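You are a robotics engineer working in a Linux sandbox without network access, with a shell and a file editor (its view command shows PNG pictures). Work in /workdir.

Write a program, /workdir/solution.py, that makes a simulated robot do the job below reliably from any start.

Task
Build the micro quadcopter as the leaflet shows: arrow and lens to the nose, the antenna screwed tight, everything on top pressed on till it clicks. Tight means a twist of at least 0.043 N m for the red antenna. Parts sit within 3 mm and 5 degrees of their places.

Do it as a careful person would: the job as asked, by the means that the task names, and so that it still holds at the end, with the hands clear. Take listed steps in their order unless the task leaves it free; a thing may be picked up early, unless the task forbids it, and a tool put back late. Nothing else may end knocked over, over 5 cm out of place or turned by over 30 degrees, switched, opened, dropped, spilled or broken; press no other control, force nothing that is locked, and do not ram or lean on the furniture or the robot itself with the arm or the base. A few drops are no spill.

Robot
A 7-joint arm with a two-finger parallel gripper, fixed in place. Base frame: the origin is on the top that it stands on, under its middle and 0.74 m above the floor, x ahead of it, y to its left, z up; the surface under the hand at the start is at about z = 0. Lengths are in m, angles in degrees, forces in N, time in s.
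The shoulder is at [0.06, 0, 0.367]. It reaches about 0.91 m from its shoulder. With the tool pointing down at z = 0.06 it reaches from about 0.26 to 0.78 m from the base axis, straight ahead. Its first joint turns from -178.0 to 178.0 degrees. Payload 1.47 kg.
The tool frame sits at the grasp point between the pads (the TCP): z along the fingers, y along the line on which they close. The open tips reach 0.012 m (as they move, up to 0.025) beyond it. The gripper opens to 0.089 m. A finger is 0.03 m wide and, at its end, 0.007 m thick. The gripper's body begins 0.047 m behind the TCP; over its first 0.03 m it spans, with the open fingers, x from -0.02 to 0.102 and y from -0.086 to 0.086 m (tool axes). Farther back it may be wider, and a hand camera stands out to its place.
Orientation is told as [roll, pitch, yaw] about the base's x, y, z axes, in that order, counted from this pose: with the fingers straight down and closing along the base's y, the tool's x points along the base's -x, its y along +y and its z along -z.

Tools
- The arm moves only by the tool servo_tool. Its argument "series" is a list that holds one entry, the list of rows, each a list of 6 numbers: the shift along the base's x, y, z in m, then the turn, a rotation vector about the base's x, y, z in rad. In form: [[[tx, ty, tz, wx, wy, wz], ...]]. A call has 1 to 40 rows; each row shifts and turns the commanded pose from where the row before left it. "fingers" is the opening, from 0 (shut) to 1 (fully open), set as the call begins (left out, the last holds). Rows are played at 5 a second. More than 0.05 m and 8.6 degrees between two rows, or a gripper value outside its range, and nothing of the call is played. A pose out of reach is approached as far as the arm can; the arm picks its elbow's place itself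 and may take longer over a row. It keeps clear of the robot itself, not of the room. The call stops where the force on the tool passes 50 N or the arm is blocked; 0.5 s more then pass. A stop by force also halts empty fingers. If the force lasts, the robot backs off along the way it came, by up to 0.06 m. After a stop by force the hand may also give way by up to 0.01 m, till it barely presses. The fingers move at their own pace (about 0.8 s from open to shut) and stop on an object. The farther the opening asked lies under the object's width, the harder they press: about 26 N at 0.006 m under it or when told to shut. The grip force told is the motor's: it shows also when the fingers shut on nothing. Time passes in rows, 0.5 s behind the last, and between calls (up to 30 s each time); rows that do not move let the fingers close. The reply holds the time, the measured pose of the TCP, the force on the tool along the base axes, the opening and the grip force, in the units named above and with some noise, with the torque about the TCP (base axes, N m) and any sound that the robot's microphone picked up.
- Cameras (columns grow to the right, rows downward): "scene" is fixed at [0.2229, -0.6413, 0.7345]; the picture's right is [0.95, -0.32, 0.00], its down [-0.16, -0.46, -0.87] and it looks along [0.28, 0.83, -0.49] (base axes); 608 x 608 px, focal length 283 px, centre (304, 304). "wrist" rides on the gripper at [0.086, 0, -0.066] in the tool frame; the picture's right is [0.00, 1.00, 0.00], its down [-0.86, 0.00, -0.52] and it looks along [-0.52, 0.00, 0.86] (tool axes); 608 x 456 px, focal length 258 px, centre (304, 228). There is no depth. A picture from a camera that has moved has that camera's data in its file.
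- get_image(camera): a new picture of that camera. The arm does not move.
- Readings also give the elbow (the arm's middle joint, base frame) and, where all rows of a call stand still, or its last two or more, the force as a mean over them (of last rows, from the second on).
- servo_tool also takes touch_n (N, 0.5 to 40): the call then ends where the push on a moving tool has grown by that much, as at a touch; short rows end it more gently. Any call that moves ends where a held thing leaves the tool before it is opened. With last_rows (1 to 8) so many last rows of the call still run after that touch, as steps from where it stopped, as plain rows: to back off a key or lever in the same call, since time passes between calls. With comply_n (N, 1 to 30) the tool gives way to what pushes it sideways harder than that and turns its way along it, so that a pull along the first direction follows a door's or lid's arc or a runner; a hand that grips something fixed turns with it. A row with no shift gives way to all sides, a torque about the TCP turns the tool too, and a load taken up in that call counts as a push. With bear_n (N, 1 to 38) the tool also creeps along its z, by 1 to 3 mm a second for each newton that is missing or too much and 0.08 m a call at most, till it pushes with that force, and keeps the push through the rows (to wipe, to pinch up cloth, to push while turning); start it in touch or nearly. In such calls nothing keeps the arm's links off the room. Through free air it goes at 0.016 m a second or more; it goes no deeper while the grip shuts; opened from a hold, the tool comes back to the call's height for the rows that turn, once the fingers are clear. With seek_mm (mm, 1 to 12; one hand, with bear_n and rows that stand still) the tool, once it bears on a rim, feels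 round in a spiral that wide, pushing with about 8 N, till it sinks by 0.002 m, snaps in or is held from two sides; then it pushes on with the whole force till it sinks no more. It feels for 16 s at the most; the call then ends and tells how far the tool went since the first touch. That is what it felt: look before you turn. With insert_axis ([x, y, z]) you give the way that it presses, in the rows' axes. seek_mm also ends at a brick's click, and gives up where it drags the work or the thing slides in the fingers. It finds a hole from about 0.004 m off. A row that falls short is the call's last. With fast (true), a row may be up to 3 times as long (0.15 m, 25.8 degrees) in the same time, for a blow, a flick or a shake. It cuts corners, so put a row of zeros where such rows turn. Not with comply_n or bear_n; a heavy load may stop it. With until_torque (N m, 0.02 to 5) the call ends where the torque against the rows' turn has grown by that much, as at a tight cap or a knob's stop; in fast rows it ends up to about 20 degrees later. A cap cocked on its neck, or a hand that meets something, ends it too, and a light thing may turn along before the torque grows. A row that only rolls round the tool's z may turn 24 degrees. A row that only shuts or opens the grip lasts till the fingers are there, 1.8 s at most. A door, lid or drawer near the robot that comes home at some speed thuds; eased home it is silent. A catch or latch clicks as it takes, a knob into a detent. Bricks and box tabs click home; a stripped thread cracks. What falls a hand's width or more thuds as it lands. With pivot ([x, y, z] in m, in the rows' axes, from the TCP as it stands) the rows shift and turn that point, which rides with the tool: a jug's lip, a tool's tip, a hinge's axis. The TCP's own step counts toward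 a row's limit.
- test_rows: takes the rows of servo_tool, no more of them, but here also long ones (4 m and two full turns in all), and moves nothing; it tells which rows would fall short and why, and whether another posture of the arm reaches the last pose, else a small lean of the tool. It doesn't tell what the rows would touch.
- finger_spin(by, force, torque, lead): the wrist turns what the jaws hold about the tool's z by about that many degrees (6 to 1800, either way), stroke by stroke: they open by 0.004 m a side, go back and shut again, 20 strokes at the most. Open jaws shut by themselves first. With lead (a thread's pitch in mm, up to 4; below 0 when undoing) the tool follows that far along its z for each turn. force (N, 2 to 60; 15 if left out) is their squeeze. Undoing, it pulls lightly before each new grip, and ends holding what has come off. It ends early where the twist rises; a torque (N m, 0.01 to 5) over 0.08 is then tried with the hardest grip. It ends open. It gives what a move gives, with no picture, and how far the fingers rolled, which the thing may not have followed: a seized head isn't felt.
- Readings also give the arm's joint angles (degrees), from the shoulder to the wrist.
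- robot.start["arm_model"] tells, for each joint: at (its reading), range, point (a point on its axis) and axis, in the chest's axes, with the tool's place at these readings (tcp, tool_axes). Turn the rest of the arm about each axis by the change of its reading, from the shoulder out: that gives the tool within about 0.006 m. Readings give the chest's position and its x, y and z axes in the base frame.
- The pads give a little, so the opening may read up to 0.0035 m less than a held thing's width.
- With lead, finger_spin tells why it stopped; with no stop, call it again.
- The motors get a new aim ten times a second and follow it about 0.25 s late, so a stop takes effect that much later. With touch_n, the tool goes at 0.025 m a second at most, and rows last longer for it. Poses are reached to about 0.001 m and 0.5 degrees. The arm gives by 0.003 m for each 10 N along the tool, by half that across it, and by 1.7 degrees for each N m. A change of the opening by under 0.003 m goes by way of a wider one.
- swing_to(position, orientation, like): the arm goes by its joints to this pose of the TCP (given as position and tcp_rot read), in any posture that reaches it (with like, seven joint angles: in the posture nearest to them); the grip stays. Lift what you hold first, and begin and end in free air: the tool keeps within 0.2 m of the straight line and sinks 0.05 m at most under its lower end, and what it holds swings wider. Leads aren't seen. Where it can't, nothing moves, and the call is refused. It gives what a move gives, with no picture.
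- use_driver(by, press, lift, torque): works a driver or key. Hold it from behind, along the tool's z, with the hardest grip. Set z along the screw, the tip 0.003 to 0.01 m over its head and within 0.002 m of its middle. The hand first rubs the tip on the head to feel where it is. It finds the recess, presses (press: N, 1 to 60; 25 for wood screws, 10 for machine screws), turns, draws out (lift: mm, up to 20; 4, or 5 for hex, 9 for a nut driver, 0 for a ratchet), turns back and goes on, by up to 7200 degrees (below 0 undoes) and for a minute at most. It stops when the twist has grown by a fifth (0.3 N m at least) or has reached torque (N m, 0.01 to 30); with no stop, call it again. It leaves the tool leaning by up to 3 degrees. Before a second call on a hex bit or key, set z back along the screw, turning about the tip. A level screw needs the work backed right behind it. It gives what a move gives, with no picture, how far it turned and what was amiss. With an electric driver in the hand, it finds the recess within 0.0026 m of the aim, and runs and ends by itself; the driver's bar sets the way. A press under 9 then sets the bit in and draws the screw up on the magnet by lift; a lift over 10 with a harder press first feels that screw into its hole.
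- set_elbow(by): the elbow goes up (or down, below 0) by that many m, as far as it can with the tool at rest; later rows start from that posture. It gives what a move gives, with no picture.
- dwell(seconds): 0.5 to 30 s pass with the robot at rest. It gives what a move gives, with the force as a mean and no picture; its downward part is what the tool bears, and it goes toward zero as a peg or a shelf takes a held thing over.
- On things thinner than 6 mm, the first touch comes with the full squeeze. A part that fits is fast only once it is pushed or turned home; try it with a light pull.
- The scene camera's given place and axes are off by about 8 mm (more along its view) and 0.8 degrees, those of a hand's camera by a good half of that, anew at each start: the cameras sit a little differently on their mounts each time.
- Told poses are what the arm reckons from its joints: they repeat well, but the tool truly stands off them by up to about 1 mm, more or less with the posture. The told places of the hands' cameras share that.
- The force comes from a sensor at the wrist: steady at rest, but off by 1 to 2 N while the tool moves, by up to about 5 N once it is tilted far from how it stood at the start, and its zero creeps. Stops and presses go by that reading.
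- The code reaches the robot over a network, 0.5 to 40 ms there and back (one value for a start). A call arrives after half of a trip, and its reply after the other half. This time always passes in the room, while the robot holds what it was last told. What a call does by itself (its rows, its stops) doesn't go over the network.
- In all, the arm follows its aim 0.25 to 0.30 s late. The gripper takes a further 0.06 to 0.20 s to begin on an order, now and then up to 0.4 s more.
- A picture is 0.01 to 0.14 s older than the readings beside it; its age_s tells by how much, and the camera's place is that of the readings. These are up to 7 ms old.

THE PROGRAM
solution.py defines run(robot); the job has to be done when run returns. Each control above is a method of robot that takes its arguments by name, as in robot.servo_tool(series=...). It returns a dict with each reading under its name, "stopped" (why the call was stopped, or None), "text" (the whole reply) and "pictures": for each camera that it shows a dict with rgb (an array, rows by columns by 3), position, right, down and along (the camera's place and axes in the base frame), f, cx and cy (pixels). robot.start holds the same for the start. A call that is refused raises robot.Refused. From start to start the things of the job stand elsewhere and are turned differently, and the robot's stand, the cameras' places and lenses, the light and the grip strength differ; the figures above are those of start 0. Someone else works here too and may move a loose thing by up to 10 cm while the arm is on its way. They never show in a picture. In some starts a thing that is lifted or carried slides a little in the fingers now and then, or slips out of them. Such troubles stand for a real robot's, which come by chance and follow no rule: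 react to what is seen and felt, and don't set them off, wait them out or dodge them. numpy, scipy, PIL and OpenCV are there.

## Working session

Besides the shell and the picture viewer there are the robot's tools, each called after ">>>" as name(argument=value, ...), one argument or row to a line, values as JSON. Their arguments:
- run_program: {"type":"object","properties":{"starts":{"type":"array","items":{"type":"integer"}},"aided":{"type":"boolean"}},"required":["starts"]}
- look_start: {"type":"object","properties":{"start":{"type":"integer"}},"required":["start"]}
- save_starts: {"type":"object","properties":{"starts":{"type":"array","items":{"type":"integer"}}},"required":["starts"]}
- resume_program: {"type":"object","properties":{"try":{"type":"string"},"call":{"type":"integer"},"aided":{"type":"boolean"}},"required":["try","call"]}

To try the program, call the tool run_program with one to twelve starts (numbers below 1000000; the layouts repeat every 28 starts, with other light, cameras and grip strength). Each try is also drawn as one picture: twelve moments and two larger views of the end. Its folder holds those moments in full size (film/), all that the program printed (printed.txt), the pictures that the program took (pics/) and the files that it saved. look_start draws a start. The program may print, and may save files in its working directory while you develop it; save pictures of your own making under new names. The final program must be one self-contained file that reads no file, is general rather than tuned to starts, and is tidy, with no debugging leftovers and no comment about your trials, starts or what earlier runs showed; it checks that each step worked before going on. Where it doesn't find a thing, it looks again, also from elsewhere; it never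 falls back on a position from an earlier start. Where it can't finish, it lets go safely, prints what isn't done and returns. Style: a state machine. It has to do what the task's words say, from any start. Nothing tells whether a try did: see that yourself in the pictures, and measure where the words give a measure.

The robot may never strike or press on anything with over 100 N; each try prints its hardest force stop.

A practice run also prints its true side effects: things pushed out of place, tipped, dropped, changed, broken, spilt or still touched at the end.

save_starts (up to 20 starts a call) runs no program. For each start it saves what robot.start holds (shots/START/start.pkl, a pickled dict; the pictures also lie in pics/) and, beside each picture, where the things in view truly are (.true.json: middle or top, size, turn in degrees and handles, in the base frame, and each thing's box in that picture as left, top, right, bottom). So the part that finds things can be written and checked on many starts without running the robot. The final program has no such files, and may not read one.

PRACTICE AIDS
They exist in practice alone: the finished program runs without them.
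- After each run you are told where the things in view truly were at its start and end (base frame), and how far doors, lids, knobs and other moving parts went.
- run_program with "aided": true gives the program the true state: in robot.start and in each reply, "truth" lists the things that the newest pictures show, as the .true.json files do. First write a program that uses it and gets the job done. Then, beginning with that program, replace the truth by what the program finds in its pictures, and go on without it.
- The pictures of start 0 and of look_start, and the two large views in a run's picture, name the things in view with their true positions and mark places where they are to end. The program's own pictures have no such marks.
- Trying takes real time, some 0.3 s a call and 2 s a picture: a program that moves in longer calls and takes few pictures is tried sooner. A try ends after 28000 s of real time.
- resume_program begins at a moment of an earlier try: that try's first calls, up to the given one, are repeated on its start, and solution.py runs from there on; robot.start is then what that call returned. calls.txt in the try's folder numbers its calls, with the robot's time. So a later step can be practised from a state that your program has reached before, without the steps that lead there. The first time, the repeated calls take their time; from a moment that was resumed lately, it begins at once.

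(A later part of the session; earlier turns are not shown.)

```bash
cd /workdir && cat src/h_planner.py src/f_parts.py
```

```text
# ----------------------------------------------------------------------------------------- planner

SHOULDER = np.array([.06, 0, .367])
MOST_LEAN, MOST_SLANT, STANDOFF, RELEASE = 67, 42, .04, .007
DETOURS = [(0, 0, 0), (.025, 0, 0), (.05, 0, 0), (.05, 0, .5), (.08, 0, 0), (.08, 0, .7), (.05, .4, 0), (.12, 0, 0),
           (.12, 0, 1), (.12, .5, 1), (.2, .5, 1), (.3, .8, 1)]
SKEWS = [turn(axis, degrees) for axis in (X, Z) for degrees in (20, -20)]


class Setback(Exception):
    """Something went wrong that a fresh try may put right."""


def azimuth(points):
    return np.degrees(np.arctan2(points[..., 1], points[..., 0] - SHOULDER[0]))


def lean(tools):
    return angle_between(tools[..., :3, 2], -Z)


def yaw(tools):
    twist = tools @ FINGERS_DOWN
    return np.degrees(np.arctan2(twist[..., 1, 0] - twist[..., 0, 1], twist[..., 0, 0] + twist[..., 1, 1]))


def heading(tools):
    """How far the camera's side of the hand is turned from pointing away from the robot."""
    return (yaw(tools) - azimuth(origin(tools))) % 360 - 180


def strain(tools):
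    return .6 * (lean(tools) / 40) ** 2 + .4 * (heading(tools) / 110) ** 2


def blend(a, b, shares, uprightness):
    """Attitudes between those of two tool poses, which never turn the wrist through its stop."""
    ends = np.array([a, b])
    yaws = heading(ends) + 180 + azimuth(origin(ends))
    leans = Rotation.from_matrix((ends @ FINGERS_DOWN @ turn(Z, -yaws))[:, :3, :3]).as_rotvec()
    weights = np.c_[1 - shares, shares]
    leaning = Rotation.from_rotvec((1 - uprightness[:, None]) * weights @ leans)
    return pose(leaning.as_matrix()) @ turn(Z, weights @ yaws) @ FINGERS_DOWN


def slant_cost(kind, grips, _width):
    """For each grip, the cost of holding the hand aslant while the part is upright."""
    slant = lean(grips)
    return np.where(slant < (1 if kind.joint is Joint.THREAD else MOST_SLANT), (slant / 30) ** 2, np.inf)


def ways_down(kind, grips, width, most_tilt=180):
    """For each grip, the best way to put the part down: its cost, the tool's direction that is then up, and
    the part's direction that is up once it lies.

    Where the hand keeps a part from lying flat, it is let go on an edge from which it falls the right way.
    """
    corners, tips = kind.shape.corners[ConvexHull(kind.shape.corners).vertices], np.arange(0, 75, 5)
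    costs, ups, rests = np.full(len(grips), np.inf), np.zeros((len(grips), 3)), np.zeros((len(grips), 3))
    for rest, sense in product([r for r in kind.rests if angle_between(r, Z) <= most_tilt], (1, -1)):
        flat = rest @ grips[:, :3, :3]
        k = np.nonzero(abs(flat[:, 1]) < .45)[0]
        up = flat[k] @ turn(Y, sense * tips)[:, :3, :3]
        own_up = np.einsum('nij,tnj->tni', grips[k, :3, :3], up)
        lowest = (own_up @ corners.T).min(-1)
        rising = np.diff(kind.balance * own_up[..., 2] - lowest, axis=0, append=-np.inf) > 0
        falls_right = np.logical_and.accumulate(rising) | (tips == 0)[:, None]
        room = (up @ hand(width)[0].corners.T).min(-1) + (own_up * origin(grips[k])).sum(-1) - lowest
        leaning = angle_between(-up, Z)
        cost = angle_between(rest, Z) / 12 + tips[:, None] / 20 + (leaning / 50) ** 2 + 4 * ramp(-room, -.001, .015)
        cost[~falls_right | (leaning > MOST_LEAN) | (room < (0 if kind.joint is Joint.THREAD else -.015))] = np.inf
        best = cost.argmin(0), np.arange(len(k))
        better = cost[best] < costs[k]
        costs[k[better]], ups[k[better]], rests[k[better]] = cost[best][better], up[best][better], rest
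    return costs, ups, rests


def moving_cost(kind, grips, width):
    """For each grip, the cost of putting the part down elsewhere, if need be just as it hangs."""
    return np.minimum(ways_down(kind, grips, width)[0], 20)


@dataclass
class Grip:
    tool: np.ndarray      # in the part's frame, as the fingers begin to close
    held: np.ndarray      # the same, if they turn the part square
    width: float
    opening: float
    way: np.ndarray       # from the grip to where the open hand waits
    lift: np.ndarray      # from the grip to where the part is free
    direct: bool = False  # whether the part can go to its seat in this grip

    @property
    def askew(self):
        return apart(self.tool, self.held)[1] > 1


class Planner:
    """Chooses poses and ways for the hand in the room as it is now, apart from the part being handled."""

    def __init__(self, arm, room, handled=None):
        self.arm, self.room, self.handled = arm, room, handled
        self.obstacles = room.obstacles(but=handled)
        self.tree = KDTree(self.obstacles[:, :3])

    def reachable(self, tools, passing=False):
        """Whether the arm takes each pose with ease and with room for its wrist and forearm.

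        In passing it may come nearer to its stops, and is left to keep clear of its own stand.
        """
        joints, easy = self.arm.kinematics.solve(tools, Kinematics.PASSING if passing else Kinematics.EASY)
        easy &= abs(joints[:, 6] + heading(tools)) < 150
        _, points, axes = self.arm.kinematics.forward(joints)
        elbow, wrist, flange = points[:, 3], points[:, 5], points[:, 6]
        balls = np.stack([wrist + .03 * axes[:, 5], wrist - .03 * axes[:, 5], flange, flange - .07 * axes[:, 6],
                          .75 * wrist + .25 * elbow, (wrist + elbow) / 2], 1)
        gaps = [self.room.ground(balls), (self.room.backdrop if passing else self.room.furniture)(balls),
                self.tree.query(balls, distance_upper_bound=.06)[0]]
        return easy & (np.min(gaps, (0, 2)) > .054)

    @staticmethod
    def misses(shape, at, obstacles, margin):
        local = transform(inverse(at), obstacles[:, :3])
        near = ((local > shape.corners.min(0) - .015) & (local < shape.corners.max(0) + .015)).all(1)
        return not near.any() or (shape.distance(local[near]) - obstacles[near, 3]).min() > margin

    def clear(self, tool, opening, margin=0.):
        shape, points = hand(opening)
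        return (self.room.clearance(transform(tool, points)).min() > margin + .7 * MM
                and self.misses(shape, tool, self.obstacles, margin))

    def snags(self, cloud, way):
        """Whether a part would catch on another one when drawn out this way."""
        eye, covered = cloud.mean(0) + unit(way), np.zeros(len(cloud), bool)
        for shape, at in self.room.bodies(but=self.handled):
            points = transform(inverse(at), [eye, *cloud])
            if norm(points - shape.middle, axis=1).min() < shape.radius + .02:
                covered |= shape.cast(points[0], points[1:] - points[0])[1] < .997
        return covered.mean() > .04

    def way_up(self, tool, width, part, way_in):
        """A short straight way by which the closed hand can draw a part out, or None."""
        for way in (way_in, STANDOFF * Z):
            if not self.snags(part.cloud, way) and all(self.clear(shift(s * way) @ tool, width) for s in (.2, .5, 1)):
                return way
        return None

    def way_out(self, tool, opening, part, leaving=False):
        """A short straight way by which the open hand can come to a part or leave it, or None."""
        closing, cloud = tool[:3, 1], part.cloud
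        gap = hand(opening)[0].distance(transform(inverse(tool), cloud)).min() - .3 * MM if leaving else MM
        up, own = unit(Z - closing[2] * closing), np.c_[cloud, np.full(len(cloud), min(gap, MM))]
        for way in STANDOFF * np.array([up, -tool[:3, 2], *turn(closing, [35, -35])[:, :3, :3] @ up]):
            poses = shift(np.outer([0, .2, .5, 1], way)) @ tool
            if (all(self.clear(p, opening) and self.misses(hand(opening)[0], p, own, 0) for p in poses)
                    and self.room.furniture(cloud + way).min() > 2 * MM):
                return way
        return None

    def seat_for(self, step, grip, width, margin=0.):
        """Of the seats that are alike, one that the hand can take the part to, and the way out; or None."""
        if lean(grip) > (4 if step.kind.joint is Joint.THREAD else MOST_SLANT + 5):
            return None
        seats = self.room.frame @ step.seats
        for seat in seats[np.argsort(strain(seats @ grip))[:3]]:
            tools = shift(np.outer([0, .008, .018, .03], Z)) @ seat @ grip
            if all(self.clear(tool, width, margin) for tool in tools):
                way = self.way_out(shift(-margin * Z) @ tools[0], width + RELEASE, Item(step.kind, seat), margin < 0)
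                if way is not None and self.reachable(tools[:1], passing=margin < 0)[0]:
                    return inverse(self.room.frame) @ seat, way
        return None

    def worked_out(self, item, grip, held, width):
        """The whole plan for a grip, or None. The fingers must meet nothing else, even if they close too far."""
        tool, own = item.pose @ grip, transform(inverse(held), item.kind.shape.cloud)
        if (not all(self.clear(tool, share * width) for share in (1, .8, .6))
                or hand(width + 3 * MM)[0].distance(own).min() < 0):
            return None
        for gap in (.016, .011, .007) if np.allclose(grip, held) else (.026, .018, .011):
            opening = min(width + gap, FULL_OPENING)
            way = self.way_out(tool, opening, item)
            if way is not None and self.reachable(shift([way, 1.5 * way]) @ tool, passing=True).all():
                lift = way if item in self.room.built else self.way_up(tool, width, item, way)
                return None if lift is None else Grip(grip, held, width, opening, way, lift)
        return None

    def grips(self, item, extra_cost, failed=(), nipping=False, askew=False):
        """Yields the grips that the hand can take on a part, the cheapest first."""
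        options = []
        for pinch, skew in product(item.kind.nips if nipping else item.kind.pinches, SKEWS if askew else [pose()]):
            tips = shift(fingertip(pinch.width) * Z)
            grips = pinch.tools @ tips @ skew @ inverse(tips)
            tools = item.pose @ grips
            k = np.nonzero(lean(tools) < MOST_LEAN)[0]
            k = k[self.room.clearance(transform(tools[k], hand(pinch.width)[0].corners)).min(1) > .7 * MM]
            costs = pinch.costs[k] + strain(tools[k]) + extra_cost(item.kind, pinch.tools[k], pinch.width)
            for other in failed if len(k) else []:
                costs += 1.5 * ramp(-apart(other, tools[k])[1], -45, -5)
            options += [(cost, grips[i], pinch.tools[i], pinch.width) for cost, i in zip(costs, k) if cost < np.inf]
        options.sort(key=lambda option: option[0])
        for first in range(0, len(options), 200):
            batch = [option[1:] for option in options[first:first + 200]]
            reachable = self.reachable(item.pose @ np.array([grip for grip, *_ in batch]))
            yield from filter(None, (self.worked_out(item, *option) for option in compress(batch, reachable)))

    def righting_grips(self, item, failed=()):
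        """Yields the grips in which a part can be put down upright, or at least nearer to that."""
        most_tilt = max(angle_between(item.pose[:3, 2], Z) - 45, 0)
        return self.grips(item, lambda *grips: ways_down(*grips, most_tilt)[0], failed)

    def grip_for(self, step, failed):
        """A grip that takes the handled part to the step's seat, else one to put it down better; or None."""
        item = self.handled
        for grip in islice(self.grips(item, slant_cost, failed), 150) if step else ():
            if self.seat_for(step, grip.tool, grip.width):
                return replace(grip, direct=True)
        moving = [self.grips(item, moving_cost, failed, nipping, askew) for askew, nipping in product((0, 1), (0, 1))]
        return next(chain(self.righting_grips(item, failed), *moving), None)

    def free_spots(self):
        """Open places on the board or in front of it, at an easy reach and off its edges, the best first."""
        local = np.vstack([grid(np.arange(-.24, .25, .02), np.arange(-.1, .07, .02), [0]),
                           grid(np.arange(-.3, .31, .02), [-.185], [0])])
        local = local[abs(local[:, :2]).max(1) > .11]
        spots = transform(self.room.jig, local)
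        spots[:, 2] = self.room.ground_height(spots)
        space = np.minimum(self.tree.query(spots)[0], self.room.furniture(spots + .07 * Z) - .03)
        reach = norm((spots - SHOULDER)[:, :2], axis=1)
        inset = (BOARD_HALF - abs(local[:, :2])).min(1)
        merit = np.minimum(space, .085) - .15 * np.maximum(abs(reach - .5) - .06, 0) + .02 * ramp(inset, .02, .08)
        order = np.argsort(-merit)
        return spots[order][space[order] > .04]

    def rests(self, grip, width):
        """Yields tool poses for putting the handled part down in the open, the way out, and how it then lies."""
        kind = self.handled.kind
        (cost,), (up,), (rest,) = ways_down(kind, grip[None], width)
        attitude = align(up, Z) if cost < np.inf else FINGERS_DOWN
        part = attitude @ inverse(grip)
        hands = np.vstack([hand(opening)[0].corners for opening in (width, width + 2 * RELEASE)])
        lowest = min(transform(part, kind.shape.corners)[:, 2].min(), transform(attitude, hands)[:, 2].min() - MM)
        centred = shift([*-origin(part @ shift(kind.shape.middle))[:2], -lowest]) @ attitude
        lying = (align(part[:3, :3] @ rest, Z) if cost < np.inf else pose()) @ pose(part[:3, :3])
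        lying = lying @ shift(-kind.shape.middle)
        lying = shift(-transform(lying, kind.shape.corners)[:, 2].min() * Z) @ lying
        for spot in self.free_spots()[:40]:
            places = shift(spot) @ turn(Z, np.arange(0, 360, 20))
            places = places[self.reachable(places @ centred)]
            for place in places[np.argsort(strain(places @ centred))]:
                tool = place @ centred
                way = self.way_out(tool, width + 2 * RELEASE, Item(kind, tool @ inverse(grip)), leaving=True)
                if way is not None:
                    yield tool, way, Item(kind, place @ lying)

    def rest_for(self, grip, width):
        """The tool's pose for putting the handled part down so that it can be righted, and the way out."""
        first = None
        for tool, way, lying in islice(self.rests(grip, width), 0, 120, 3):
            if lying.pose[2, 2] > .9 or len(list(islice(self.righting_grips(lying), 4))) == 4:
                return tool, way
            first = first or (tool, way)
        if first is None:
            raise Setback(f'no room to put the {self.handled.kind.name} down')
        return first

    def viewpoints(self, target, distance, earlier):
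        """Yields tool poses that put target in the middle of the picture, unlike the earlier views."""
        mount = self.arm.mount
        outward = np.cross(unit((target - SHOULDER) * (1, 1, 0)), Z)
        attitudes = turn(outward, [0, 20, 35, -20])[:, None] @ turn(Z, np.arange(0, 360, 15)) @ FINGERS_DOWN
        tools = shift(target) @ attitudes.reshape(-1, 4, 4) @ shift(-origin(mount @ shift(distance * Z)))
        eyes = origin(tools @ mount)
        costs = strain(tools) + 2 * ramp(angle_between(eyes - target, Z), 35, 60)
        costs += .002 * abs(heading(tools) - heading(self.arm.tool))
        unlike = [angle_between(eyes - target, origin(view.camera) - target) for view in earlier]
        costs += 2 * ramp(np.min(unlike, axis=0, initial=55), 55, 10)
        marks = target + .012 * directions(8) * (1, 1, .3)
        for shape, at in self.room.bodies(but=self.handled)[1:] if self.handled else []:
            if norm(origin(at) - target) < .1:
                costs += [3 * (shape.cast(eye, transform(inverse(at), marks) - eye)[1] < 1).mean()
                          for eye in transform(inverse(at), eyes)]
        order = np.argsort(costs)
        for k in order[self.reachable(tools[order])]:
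            if self.room.in_sight(eyes[k], target) and self.clear(tools[k], FULL_OPENING, .008):
                yield tools[k]

    def detour(self, start, goal, lift, inward, righting):
        """Poses that lead up, across and down, with the gap to keep at each.

        The way rises by lift, bends toward the frame by the share inward, and rights the hand by that share.
        """
        low = max(start[2, 3], goal[2, 3])
        a, b, middle = (np.r_[origin(p)[:2], max(low, min(low + lift, .36))] for p in (start, goal, self.room.frame))
        a, b = (p + .06 * inward * unit(middle - p) for p in (a, b))
        via = (a + b) / 2 * (1 - inward) + middle * inward
        turning = abs(heading(goal) - heading(start)) + abs(azimuth(b) - azimuth(a)) + lean(goal) + lean(start)
        across = 2 + 2 * int(max((norm(via - a) + norm(b - via)) / .036, turning / 8))
        up, down = (2 + 2 * int(norm(q - origin(p)) / .03) for p, q in ((start, a), (goal, b)))
        stages = np.cumsum([0, up, across // 2, across // 2, down])
        along = partial(np.interp, np.arange(stages[-1] + 1), stages)
        points = np.transpose([along(axis) for axis in zip(origin(start), a, via, b, origin(goal))])
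        poses = shift(points) @ blend(start, goal, along([0, 0, .5, 1, 1]), righting * along([0, 1, 1, 1, 0]))
        return poses, np.where(along([0, 1, 1, 1, 0]) < 1, -MM, .005)

    def route(self, goal, opening, hold=None):
        """A low way from the tool to goal that clears everything, also with a part held at hold; or None."""
        start = self.arm.tool
        for detour in DETOURS:
            poses, gaps = (column[1:] for column in self.detour(start, goal, *detour))
            if all(self.clear(p, opening, gap) and self.clears_part(p, hold, gap) for p, gap in zip(poses, gaps)):
                way = poses[1::2]
                if (self.reachable(way[1:], passing=True).all()
                        and not self.arm.objection(way[::-(len(way) // 30 + 1)][::-1])):
                    return list(way)
        return None

    def clears_part(self, tool, hold, margin):
        if hold is None:
            return True
        shape, at = self.handled.kind.shape, tool @ hold
        return (self.room.clearance(transform(at, shape.corners)).min() > margin
                and self.misses(shape, at, self.obstacles, margin))


# ------------------------------------------------------------------------------------------- parts

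MATCH = .4


class Pinch:
    """The ways to close the fingers along an axis on one point of a part (mm), the tips up to depth past it."""

    def __init__(self, axes, point, width, depth, cost=0.):
        self.width = width * MM
        side, sink = grid([0, -6, 6, -10, 10, -12.5, 12.5], np.unique([2, depth / 2 + 1, depth])).T
        pads = shift(np.c_[side * MM, 0 * side, sink * MM - fingertip(self.width)])
        aims = [shift(np.multiply(point, MM)) @ align(Y, axis) @ turn(Y, np.arange(0, 360, 10)) for axis in axes]
        self.tools = (np.concatenate(aims)[:, None] @ pads).reshape(-1, 4, 4)
        self.costs = np.resize(cost + .8 * (side / 12) ** 2 + .2 * (depth - sink), len(self.tools))


def level_axes(step):
    return turn(Z, np.arange(0, 360, step))[:, :3, 0]


class Joint(Enum):
    """How a part is held on the build."""
    PINS = auto()
    CATCH = auto()
    THREAD = auto()


@dataclass(eq=False)
class Kind:
    name: str
    shape: Shape
    colour: str       # the colour to look for
    pinches: list
    rests: list       # its own directions that may point up while it lies flat
    spins: range      # turns about its own z to try in a search
    symmetry: int     # how many turns about its own z leave it the same
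    lead: float       # how far above its seat it first meets the build
    balance: float    # the height of its centre of mass
    joint: Joint = Joint.CATCH
    push: float = 22  # the most that it may be pressed with (N)
    rim: float = 0    # the radius of its rim, if it is a ring
    nips: tuple = ()  # pinches that are only good for drawing it out of a corner

    @property
    def alike(self):
        return turn(Z, np.arange(self.symmetry) * 360 / self.symmetry)

    def in_doubt(self, fits):
        """Whether the best of the fits is weak, or has a close rival in another attitude."""
        (best, top), rivals = fits[0], fits[1:]
        return top < MATCH + .1 or any(score > top - .06 and apart(best @ self.alike, rival)[1].min() > 25
                                       for rival, score in rivals)


def controller_kind():
    pinches = [Pinch(level_axes(90), (0, 0, 4), 32.6, 2.5),
               *[Pinch([X, -X], (0, y, 4), 32.6, 2.5, cost=1) for y in (-9, 9)],
               *[Pinch([Y, -Y], (x, 0, 4), 32.6, 2.5, cost=1) for x in (-9, 9)]]
    return Kind('flight controller', Shape(controller_shape()), 'circuit', pinches, rests=[Z, -Z],
                spins=range(0, 90, 30), symmetry=1, lead=.0096, balance=.0062, joint=Joint.PINS, push=10)


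def camera_kind():
    pinches = [Pinch([X, -X], (0, 0, 12), 18.6, 5),
               Pinch([Y, -Y], (0, -5, 12.3), 26.5, 5, cost=1),
               Pinch([Z, -Z], (0, 0, 9.6), 19.2, 5, cost=1)]
    return Kind('camera', Shape(camera_shape()), 'blue', pinches, rests=[Z, -Z, X, -X, -Y],
                spins=range(0, 90, 30), symmetry=1, lead=.005, balance=.0098)


def cover_kind():
    pinches = [Pinch([X, -X], (0, 0, 15), 38.4, 8),
               Pinch([Y, -Y], (0, 0, 20.5), 62.8, 6, cost=1),
               *[Pinch([X, -X], (0, y, 16), 38.4, 2, cost=1.5) for y in (-14, 14)]]
    return Kind('cover', Shape(cover_shape()), 'yellow', pinches, rests=[Z, -Z, X, -X],
                spins=range(0, 180, 30), symmetry=2, lead=.013, balance=.015)


def battery_kind():
    pinches = [Pinch([X, -X], (0, 0, 13), 16.6, 5),
               Pinch([Y, -Y], (0, 0, 11), 57.2, 5, cost=.7),
               Pinch([Z, -Z], (0, 0, 9.6), 19.2, 5, cost=1)]
    return Kind('battery', Shape(battery_shape()), 'purple', pinches, rests=[Z, -Z, X, -X],
                spins=range(0, 180, 30), symmetry=1, lead=.006, balance=.0096, push=5)


def antenna_kind():
    return Kind('antenna', Shape(antenna_shape()), 'red', [Pinch(level_axes(15), (0, 0, 50), 17.4, 7)], rests=[Z],
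                spins=range(1), symmetry=24, lead=.007, balance=.04, joint=Joint.THREAD)


def duct_kind():
    return Kind('duct', Shape(duct_shape()), 'shaded', [Pinch(level_axes(15), (0, 0, 16), 58, 8)], rests=[Z, -Z],
                spins=range(0, 120, 30), symmetry=3, lead=.021, balance=.0095, rim=.028)


def propeller_kind(colour, sense):
    pinches = [Pinch([Y, -Y], (0, 0, 7.5), 11.4, 4),
               Pinch([Y, -Y], (0, 0, 3.5), 11.4, 2, cost=1),
               Pinch(level_axes(60)[[1, 2, 4, 5]], (0, 0, 10.2), 11.4, 2, cost=2.5),
               Pinch([X, -X], (0, 0, 3.6), 49.2, 4, cost=3),
               Pinch([Z, -Z], (0, 0, 6.2), 12.5, 3, cost=3),
               Pinch(level_axes(30)[[0, 1, 5, 6, 7, 11]], (0, 0, 10.4), 11.4, 2, cost=5)]
    nips = []
    for along, across, through in np.swapaxes(turn(Z, [0, 180]) @ turn(X, sense * BLADE_PITCH), 1, 2)[:, :3, :3]:
        nips += [Pinch([through, -through], 18 * along + 3.6 * Z, 1, 6),
                 Pinch([across, -across], 19 * along + 3.6 * Z, 9.2, 5, cost=1),
                 Pinch([through, -through], 22 * along + 3.6 * Z, 1, 2, cost=2)]
    return Kind(f'{colour} propeller', Shape(propeller_shape(colour, sense)), colour, pinches, rests=[Z, -Z, Y, -Y],
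                spins=range(0, 180, 30), symmetry=2, lead=.007, balance=.0055, nips=tuple(nips))


@lru_cache
def leaflet_steps():
    """The leaflet's steps in order: what goes on, and its seat on the frame (mm)."""
    duct, orange, green = duct_kind(), propeller_kind('orange', 1), propeller_kind('green', -1)
    steps = [(controller_kind(), (0, 0, 11)),
             (camera_kind(), (0, -46.5, 11)),
             (cover_kind(), (0, 0, 11)),
             (battery_kind(), (0, 0, 30.5)),
             (antenna_kind(), (0, 47, 16)),
             *[(duct, (x, y, 11)) for x, y in MOTORS],
             *[(orange if x * y > 0 else green, (x, y, 25.3)) for x, y in MOTORS]]
    return [Step(kind, shift(np.multiply(seat, MM))) for kind, seat in steps]


@dataclass(eq=False)
class Step:
    kind: Kind
    seat: np.ndarray

    @property
    def seats(self):
        return self.seat @ self.kind.alike


@dataclass(eq=False)
class Item:
    """A part where it was last seen, with how well it matched and whether that was from near by."""
    kind: Kind
    pose: np.ndarray
    score: float = 1
    near: bool = True
    trouble: float = 0

    @property
    def centre(self):
        return origin(self.pose @ shift(self.kind.shape.middle))

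    @property
    def cloud(self):
        return transform(self.pose, self.kind.shape.cloud)

    def encircles(self, other):
        return not other.kind.rim and norm(other.centre - self.centre) < self.kind.rim
```

```bash
cd /workdir && cat src/c_vision.py src/d_search.py
```

```text
# -------------------------------------------------------------------------------------------- hand

FULL_OPENING = 0.0889
FINGERS_DOWN = pose(np.diag([-1., 1, -1]))


def fingertip(opening):
    """How far the fingertips reach beyond the TCP."""
    return np.sqrt(.055 ** 2 - (opening / 2 - .009) ** 2) - .03004


def finger_solids(opening):
    pad, tip = opening / MM / 2, fingertip(opening) / MM
    sections = [(15, pad, pad + 7, tip), (15, pad, pad + 12, tip - 38), (17, pad + 2, pad + 35, tip - 56),
                (19, 12, 72, -100)]
    slices = [box(-x, x, inner, outer, z - .1, z) for x, inner, outer, z in sections]
    return [solid for pair in zip(slices, slices[1:]) for solid in mirrored(np.vstack(pair), Y)]


@lru_cache(maxsize=None)
def hand_model(opening_mm):
    """The hand as a shape in the tool's frame, and points along its edges."""
    camera = prism([(39, -60), (96, -60), (111, -80), (111, -128), (39, -128)], -51, 51)[:, [0, 2, 1]]
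    knuckle = box(-21, 21, 45, 79 + opening_mm / 8, -100, min(opening_mm / 2 - 80, -45))
    shape = Shape(painted('black', *finger_solids(opening_mm * MM), *mirrored(knuckle, Y), camera,
                          box(-43, 43, -64, 64, -170, -72)))
    place, *_, solid = shape.edges
    return shape, np.vstack([shape.corners, place[solid < 2][::2], place[solid >= 2][::12]])


def hand(opening):
    return hand_model(round(opening / MM))


# ------------------------------------------------------------------------------------------ vision

class View:
    """One wrist picture, with its colours evened out. Its camera stands at tool @ mount."""

    def __init__(self, picture, tool, opening, mount, gains=1):
        self.tool, self.opening, self.mount = tool, opening, mount
        self.focal, self.centre = picture['f'], np.array([picture['cx'], picture['cy']])
        rgb = picture['rgb'] * np.float32(gains)
        self.rgb = rgb * np.float32(125 / np.median(rgb[:len(rgb) * 2 // 3:4, ::4].max(-1)))

    @property
    def camera(self):
        return self.tool @ self.mount

    def pixels(self, local):
        return self.centre + self.focal * local[..., :2] / np.maximum(local[..., 2:], .01)

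    def project(self, points):
        return self.pixels(transform(inverse(self.camera), points))

    def rays(self, pixels):
        local = np.concatenate([(pixels - self.centre) / self.focal, np.ones_like(pixels[..., :1])], -1)
        return unit(local @ self.camera[:3, :3].T)

    def sample(self, pixels, image=None, method=cv2.INTER_LINEAR):
        image = self.rgb if image is None else image
        at = (pixels - .5).astype(np.float32).reshape(-1, pixels.shape[-2], 2)
        values = [cv2.remap(image, at[k:k + 30000], None, method) for k in range(0, len(at), 30000)]
        return np.concatenate(values).reshape(pixels.shape[:-1] + image.shape[2:])

    @cached_property
    def free(self):
        """1 where the picture shows the room, 0 where it may show the hand."""
        mask = np.zeros(self.rgb.shape[:2], np.uint8)
        mask[3:int(self.centre[1] + .62 * self.focal), 3:-3] = 1
        for solid in finger_solids(self.opening):
            corners = self.pixels(transform(inverse(self.mount), solid * MM))
            cv2.fillConvexPoly(mask, cv2.convexHull(corners.astype(np.int32)), 0)
        return cv2.erode(mask, np.ones((5, 5))).astype(np.float32)

    def shows(self, points):
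        return self.sample(self.project(points), self.free) > .5


@dataclass
class Sight:
    """A view of a body, with the bodies that may hide it. The body's pose is sought in the given frame."""
    view: View
    hiding: list = field(default_factory=list)
    in_hand: bool = False
    frame: np.ndarray = field(default_factory=pose)

    @property
    def camera(self):
        return inverse(self.frame) @ self.view.camera

    def features(self, shape, poses, exact):
        """The outline and the patches of the shape at each pose, and the poses from the camera."""
        local = inverse(self.camera) @ poses
        eyes = origin(inverse(local))
        if not exact:
            return *shape.sketch(eyes), local
        count = 500 if shape.radius > .05 else 220
        return shape.outline(eyes[0], count)[None], shape.patches(eyes[0], 150)[None], local

    def seen(self, points, exact):
        """Which of these points (camera frame) nothing known stands in front of."""
        pixels = self.view.pixels(points)
        seen = self.view.sample(pixels, self.view.free) > .5
        if self.in_hand:
            between_fingers = abs(transform(self.view.mount, points)[..., 1]) < self.view.opening / 2 + 2.5 * MM
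            seen |= between_fingers & (abs(pixels - self.view.centre) < self.view.centre - 4).all(-1)
        for shape, at in self.hiding if exact else []:
            camera = inverse(at) @ self.camera
            rays = points[0] @ camera[:3, :3].T
            near = norm(np.cross(unit(rays), shape.middle - origin(camera)), axis=1) < shape.radius
            if near.any():
                seen[0, near] &= shape.cast(origin(camera), rays[near])[1] > .995
        return seen

    def match(self, outline, local, reach, exact):
        """Looks across each model edge for the picture's edge, up to reach pixels either way.

        Returns the points in the camera frame, the gradient of their pixel offsets, the offsets
        found, the strength of each edge (0 to 1) and which points are in sight.
        """
        view = self.view
        points = transform(local, outline[..., :3])
        across = unit((outline[..., 3:6] @ np.swapaxes(local[:, :3, :3], 1, 2))[..., :2])
        step = max(reach / 6, .5 if exact else .75)
        gap = max(1, round(1.5 / step))
        half = int(np.ceil(reach / step))
        offsets = np.arange(-half - gap, half + gap + 1) * step
        lines = view.pixels(points)[..., None, :] + offsets[:, None] * across[..., None, :]
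        if exact:
            along = across[..., None, ::-1] * (1, -1)
            rgb = sum(view.sample(lines + k * along, method=cv2.INTER_CUBIC) for k in (-1, 0, 1)) / 3
        else:
            rgb = view.sample(lines)
        inside = outline[..., 6:7].astype(int)
        own = likeness(rgb, inside)
        before, after = own[..., :-2 * gap], own[..., 2 * gap:]
        alike = outline[..., 7:8] == inside
        colour = np.where(alike, .8 * np.minimum(before, after), before * (1 - .7 * after))
        pale = (inside == COLOURS.index('white')) | (inside == COLOURS.index('shaded'))
        colour = np.where(pale, .3 + .7 * np.maximum(colour, .6 * before), colour)
        span = max(1, round(.9 / step))
        change = np.roll(rgb, -span, -2) - np.roll(rgb, span, -2)
        change = np.sqrt(np.einsum('...i,...i', change, change))[..., gap:-gap]
        offsets = offsets[gap:-gap]
        strength = colour * change / (change + 14) * 1.25
        best = (strength * np.exp(-.5 * (offsets / reach) ** 2)).argmax(-1)[..., None]
        for _ in range(2 if exact else 0):
            best = np.clip(best, 1, 2 * half - 1)
            best = best - 1 + np.take_along_axis(change, best + [-1, 0, 1], -1).argmax(-1)[..., None]
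        best = np.clip(best, 1, 2 * half - 1)
        a, b, c = np.moveaxis(np.take_along_axis(change, best + [-1, 0, 1], -1), -1, 0)
        found = offsets[best[..., 0]] + step * np.clip((c - a) / np.maximum(4 * b - 2 * a - 2 * c, 1e-3), -1, 1)
        slant = -(across * points[..., :2]).sum(-1, keepdims=True) / points[..., 2:]
        gradient = np.concatenate([across, slant], -1) * view.focal / points[..., 2:]
        strength = np.minimum(np.take_along_axis(strength, best, -1)[..., 0], 1)
        return points, gradient, found, strength, self.seen(points, exact)


# How far a fit may stray from its guess: along x, y, z (m) and about them (rad).
LOOSE = (.02, .02, .02, 1, 1, 1)
FLAT = (.02, .02, 1e-5, 1e-4, 1e-4, 1)
LEVEL = (.02, .02, .01, .02, .02, 1)
STILL = (.0006, .0006, .0006, .02, .012, .1)
SLIDING = (.0006, .0006, .005, .02, .012, .1)
SWINGING = (.0006, .0006, .005, .02, .5, .3)


def robust_step(jacobian, offsets, weights, reach, drift, sigma):
    """The step that best explains the edge offsets, given the drift so far from a prior guess."""
    stiffness, step = 1 / np.square(sigma), np.zeros_like(drift)
    for spread in (reach, reach / 2, reach / 4):
        residual = offsets - np.einsum('nki,ni->nk', jacobian, step)
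        weighted = np.swapaxes(jacobian * (weights / (1 + (residual / spread) ** 2))[..., None], 1, 2)
        step = np.linalg.solve(weighted @ jacobian + np.diag(stiffness),
                               weighted @ offsets[..., None] - (stiffness * drift)[..., None])[..., 0]
    return step


def pose_jacobian(camera, points, gradient, pivots):
    gradient = gradient @ camera[:3, :3].T
    return np.concatenate([gradient, np.cross(transform(camera, points) - pivots[:, None], gradient)], -1)


def refine(shape, sights, poses, reaches, sigma=LOOSE, exact=False):
    """Draws each of the poses toward the edges in the pictures; an exact fit takes a single pose."""
    start = poses = poses @ shift(shape.middle)
    for reach in reaches:
        rows = []
        for sight in sights:
            outline, _, local = sight.features(shape, poses @ shift(-shape.middle), exact)
            points, gradient, found, strength, seen = sight.match(outline, local, reach, exact)
            weights = strength * seen * 150 / max(outline.shape[1], 1) / reach
            rows.append((pose_jacobian(sight.camera, points, gradient, origin(poses)), found, weights))
        rows = [np.concatenate(column, 1) for column in zip(*rows)]
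        poses = advance(poses, robust_step(*rows, reach, difference(start, poses), sigma))
    return poses @ shift(-shape.middle)


def agreement(shape, sights, poses, exact=False):
    """How well the pictures bear out each pose, from 0 to 1."""
    total, weight = 0, 1e-6
    for sight in sights:
        outline, patches, local = sight.features(shape, poses, exact)
        _, _, found, strength, seen = sight.match(outline, local, 2, exact)
        edges = (strength * np.exp(-.5 * (found / (.8 if exact else 1.1)) ** 2) * seen).sum(1)
        points = transform(local, patches[..., :3])
        shown = sight.seen(points, exact)
        colours = likeness(sight.view.sample(sight.view.pixels(points)), patches[..., 3].astype(int))
        share = seen.mean(1)
        total += share * (.6 * edges / (seen.sum(1) + 1) + .4 * (colours * shown).sum(1) / (shown.sum(1) + 1))
        weight += share
    return total / np.maximum(weight, .5)


def polish(shape, sights, start, sigma=LOOSE, reaches=(2.5, 1.5, 1.5)):
    fitted = refine(shape, sights, start[None], reaches, sigma, exact=True)
    return fitted[0], agreement(shape, sights, fitted, exact=True)[0]


def best_fit(fits):
    return max(fits, key=lambda fit: fit[1])


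def locate(shape, sight, guess, sigma):
    """The best fit of a body that may stand a few cm beside the guess, with its score."""
    offsets = np.linspace(-.032, .032, 9)
    poses = refine(shape, [sight], shift(grid(offsets, offsets, [0])) @ guess, (8, 6, 4, 3, 2), sigma)
    poses = distinct(poses, agreement(shape, [sight], poses), 4)
    return best_fit(polish(shape, [sight], p, sigma) for p in poses)


def calibrate(shape, sights, start):
    """Fits the camera's mount together with the pose of a body that lies flat; returns both.

    The first rounds go by where each picture alone puts the body, the later ones by the edges.
    """
    mount = told = sights[0].view.mount
    body, alone = start, [locate(shape, sight, start, LEVEL) for sight in sights]
    alone = [(inverse(sight.camera) @ fitted, score) for sight, (fitted, score) in zip(sights, alone)]
    for reach in (40, 20, 10, 4, 3, 2, 1.5, 1.5):
        rows = []
        for sight, (fitted, score) in zip(sights, alone):
            outline, _, local = sight.features(shape, body[None], True)
            points, gradient, found, strength, seen = sight.match(outline, local, reach, True)
            if reach > 5:
                found = (gradient * (transform(fitted, outline[..., :3]) - points)).sum(-1)
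                strength = ramp(score, .3, .6)
            of_body = pose_jacobian(sight.camera, points, gradient, origin(body)[None])
            of_mount = -pose_jacobian(mount, points, gradient, origin(mount)[None])
            rows.append((np.concatenate([of_body, of_mount], -1), found, strength * seen / reach))
        rows = [np.concatenate(column, 1) for column in zip(*rows)]
        drift = np.r_[difference(start, body), difference(told, mount)][None]
        step = robust_step(*rows, reach, drift, FLAT + (.005,) * 3 + (.01,) * 3)[0]
        body, mount = advance(body, step[:6]), advance(mount, step[6:])
        for sight in sights:
            sight.view.mount = mount
    return body, mount


def colour_centre(colour, sights, guess, radius):
    """The point near guess on which the pictures centre a patch of this colour."""
    point = guess
    disc = grid(*[np.linspace(-1, 1, 41)] * 2)
    disc = disc[norm(disc, axis=1) < 1]
    for _ in range(3):
        stiffness = np.diag([1e-3, 1e-3, .05])
        pull = stiffness @ guess
        for sight in sights:
            view, local = sight.view, transform(inverse(sight.camera), point[None])[0]
            pixels = view.pixels(local) + disc * radius * view.focal / max(local[2], .05)
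            weights = likeness(view.sample(pixels), COLOURS.index(colour)) ** 2
            weights *= view.sample(pixels, view.free)
            if weights.mean() > .005:
                ray = unit(sight.camera[:3, :3] @ np.r_[weights @ pixels / weights.sum() - view.centre, view.focal])
                across = np.eye(3) - np.outer(ray, ray)
                stiffness, pull = stiffness + across, pull + across @ origin(sight.camera)
        point = np.linalg.solve(stiffness, pull)
    return point


def blending(shape, colour, sights, fitted):
    """How much of what lies just around a fitted body has the body's own colour."""
    total, count = 0, 1
    for sight in sights:
        outline, _, local = sight.features(shape, fitted[None], True)
        outward = (outline[0, :, 3:6] * (outline[0, :, :3] - shape.middle)).sum(1)
        rim = outline[:, (outline[0, :, 7] == NOTHING) & (outward > .4 * outward.max(initial=0))]
        points = transform(local, rim[..., :3] + 3 * MM * rim[..., 3:6])
        if points.size:
            seen = sight.seen(points, True)
            alike = likeness(sight.view.sample(sight.view.pixels(points)), COLOURS.index(colour))
            total += (ramp(alike, .6, 1) * seen).sum()
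            count += seen.sum()
    return total / count


def distinct(poses, scores, count, degrees=12):
    """The best of the poses, leaving out those that repeat a better one."""
    kept = []
    for k in np.argsort(-scores):
        twins = (np.einsum('nij,ij->n', poses[kept, :3, :3], poses[k, :3, :3]) > 1 + 2 * np.cos(np.radians(degrees)))
        if not (twins & (norm(origin(poses[kept]) - origin(poses[k]), axis=1) < 3 * MM)).any():
            kept.append(k)
        if len(kept) == count:
            break
    return poses[kept]


def turns_about_middle(shape, group):
    return shift(shape.middle) @ pose(Rotation.create_group(group).as_matrix()) @ shift(-shape.middle)


def read_label(shape, sights, fits):
    """Tells the half turns of a labelled box apart, by how its label stands out from the blank end of that face."""
    label = shape.patch('label')
    if not len(label):
        return fits
    blank = label[label[:, 1] > MM - label[:, 1].min()] * (1, -1, 1)

    def evidence(at):
        total = weight = 0
        for sight in sights:
            view, local = sight.view, inverse(sight.camera) @ at
            facing = max(unit(origin(inverse(local)) - label.mean(0))[2], 0)
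            inside, beside = (likeness(view.sample(view.pixels(transform(local, points))), COLOURS.index('label'))
                              for points in (label, blank))
            total, weight = total + facing ** 2 * (inside.mean() - beside.mean() - .3), weight + facing ** 2
        return total / max(weight, .5)

    return [(at, score + .3 * evidence(at)) for p, score in fits for at in p @ turns_about_middle(shape, 'D2')]


def search(kind, sights, guess, likely, implausible):
    """Finds a part in any attitude near guess, or at one of the likely poses. Returns (pose, score) pairs."""
    shape, patch = kind.shape, kind.shape.patch(kind.colour)
    centre = patch.mean(0)
    point = colour_centre(kind.colour, sights, guess, norm(patch - centre, axis=1).max() + 6 * MM)
    tilts = np.array([align(Z, up) for up in [Z, -Z, *directions(36)]])
    poses = shift(point) @ (tilts[:, None] @ turn(Z, kind.spins)).reshape(-1, 4, 4) @ shift(-centre)
    scale = np.mean([s.view.focal / norm(origin(s.camera) - point) for s in sights])
    far = float(np.clip(.25 * shape.radius * scale, 4, 12))

    def narrow(poses, reaches, count, sigma=LOOSE):
        poses = refine(shape, sights, poses, reaches, sigma)
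        return distinct(poses, agreement(shape, sights, poses) - implausible(poses), count)

    likely = narrow(likely, (far * .6, 4, 3, 2), 2, FLAT)
    poses = narrow(poses, (far, far * .7, 4), 30)
    poses = narrow(poses, (far * .6, 4, 3, 2), 6)
    twins = poses[0] @ turns_about_middle(shape, 'O')
    poses = narrow(np.concatenate([poses, twins]), (far * .6, 4, 3, 2), 4)
    fits = [polish(shape, sights, p) for p in [*poses, *likely]]
    return [(p, score - implausible(p[None])[0]) for p, score in fits]


def fit_in_hand(shape, view, hold):
    """Fits a held body, which may have slid down and swung about the pads. Returns its hold and a score."""
    closing = view.tool[:3, 1]
    level = shift(origin(view.tool)) @ turn(Z, np.degrees(np.arctan2(-closing[0], closing[1])))
    sights, guess = [Sight(view, in_hand=True, frame=level)], inverse(level) @ view.tool @ hold
    middle = shift(shape.middle)
    pivot = origin(guess @ middle)
    fits = [polish(shape, sights, guess, STILL, (4, 3, 2, 1.5))]
    for sigma, swings in ((SLIDING, [0]), (SWINGING, [-25, 0, 25])):
        moves = shift(pivot - np.outer([0, .003, .007, .012], Z))[:, None] @ turn(Y, swings) @ shift(-pivot)
        poses = refine(shape, sights, moves.reshape(-1, 4, 4) @ guess, (10, 7, 5, 3), sigma)
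        fits += [polish(shape, sights, p, sigma) for p in distinct(poses, agreement(shape, sights, poses), 2, 5)]

    def merit(fit):
        moved, turned = apart(guess @ middle, fit[0] @ middle)
        return fit[1] - .04 * ramp(moved, .001, .002) - .14 * ramp(turned, 1, 10)

    fitted, score = max(fits, key=merit)
    return inverse(view.tool) @ level @ fitted, score
```

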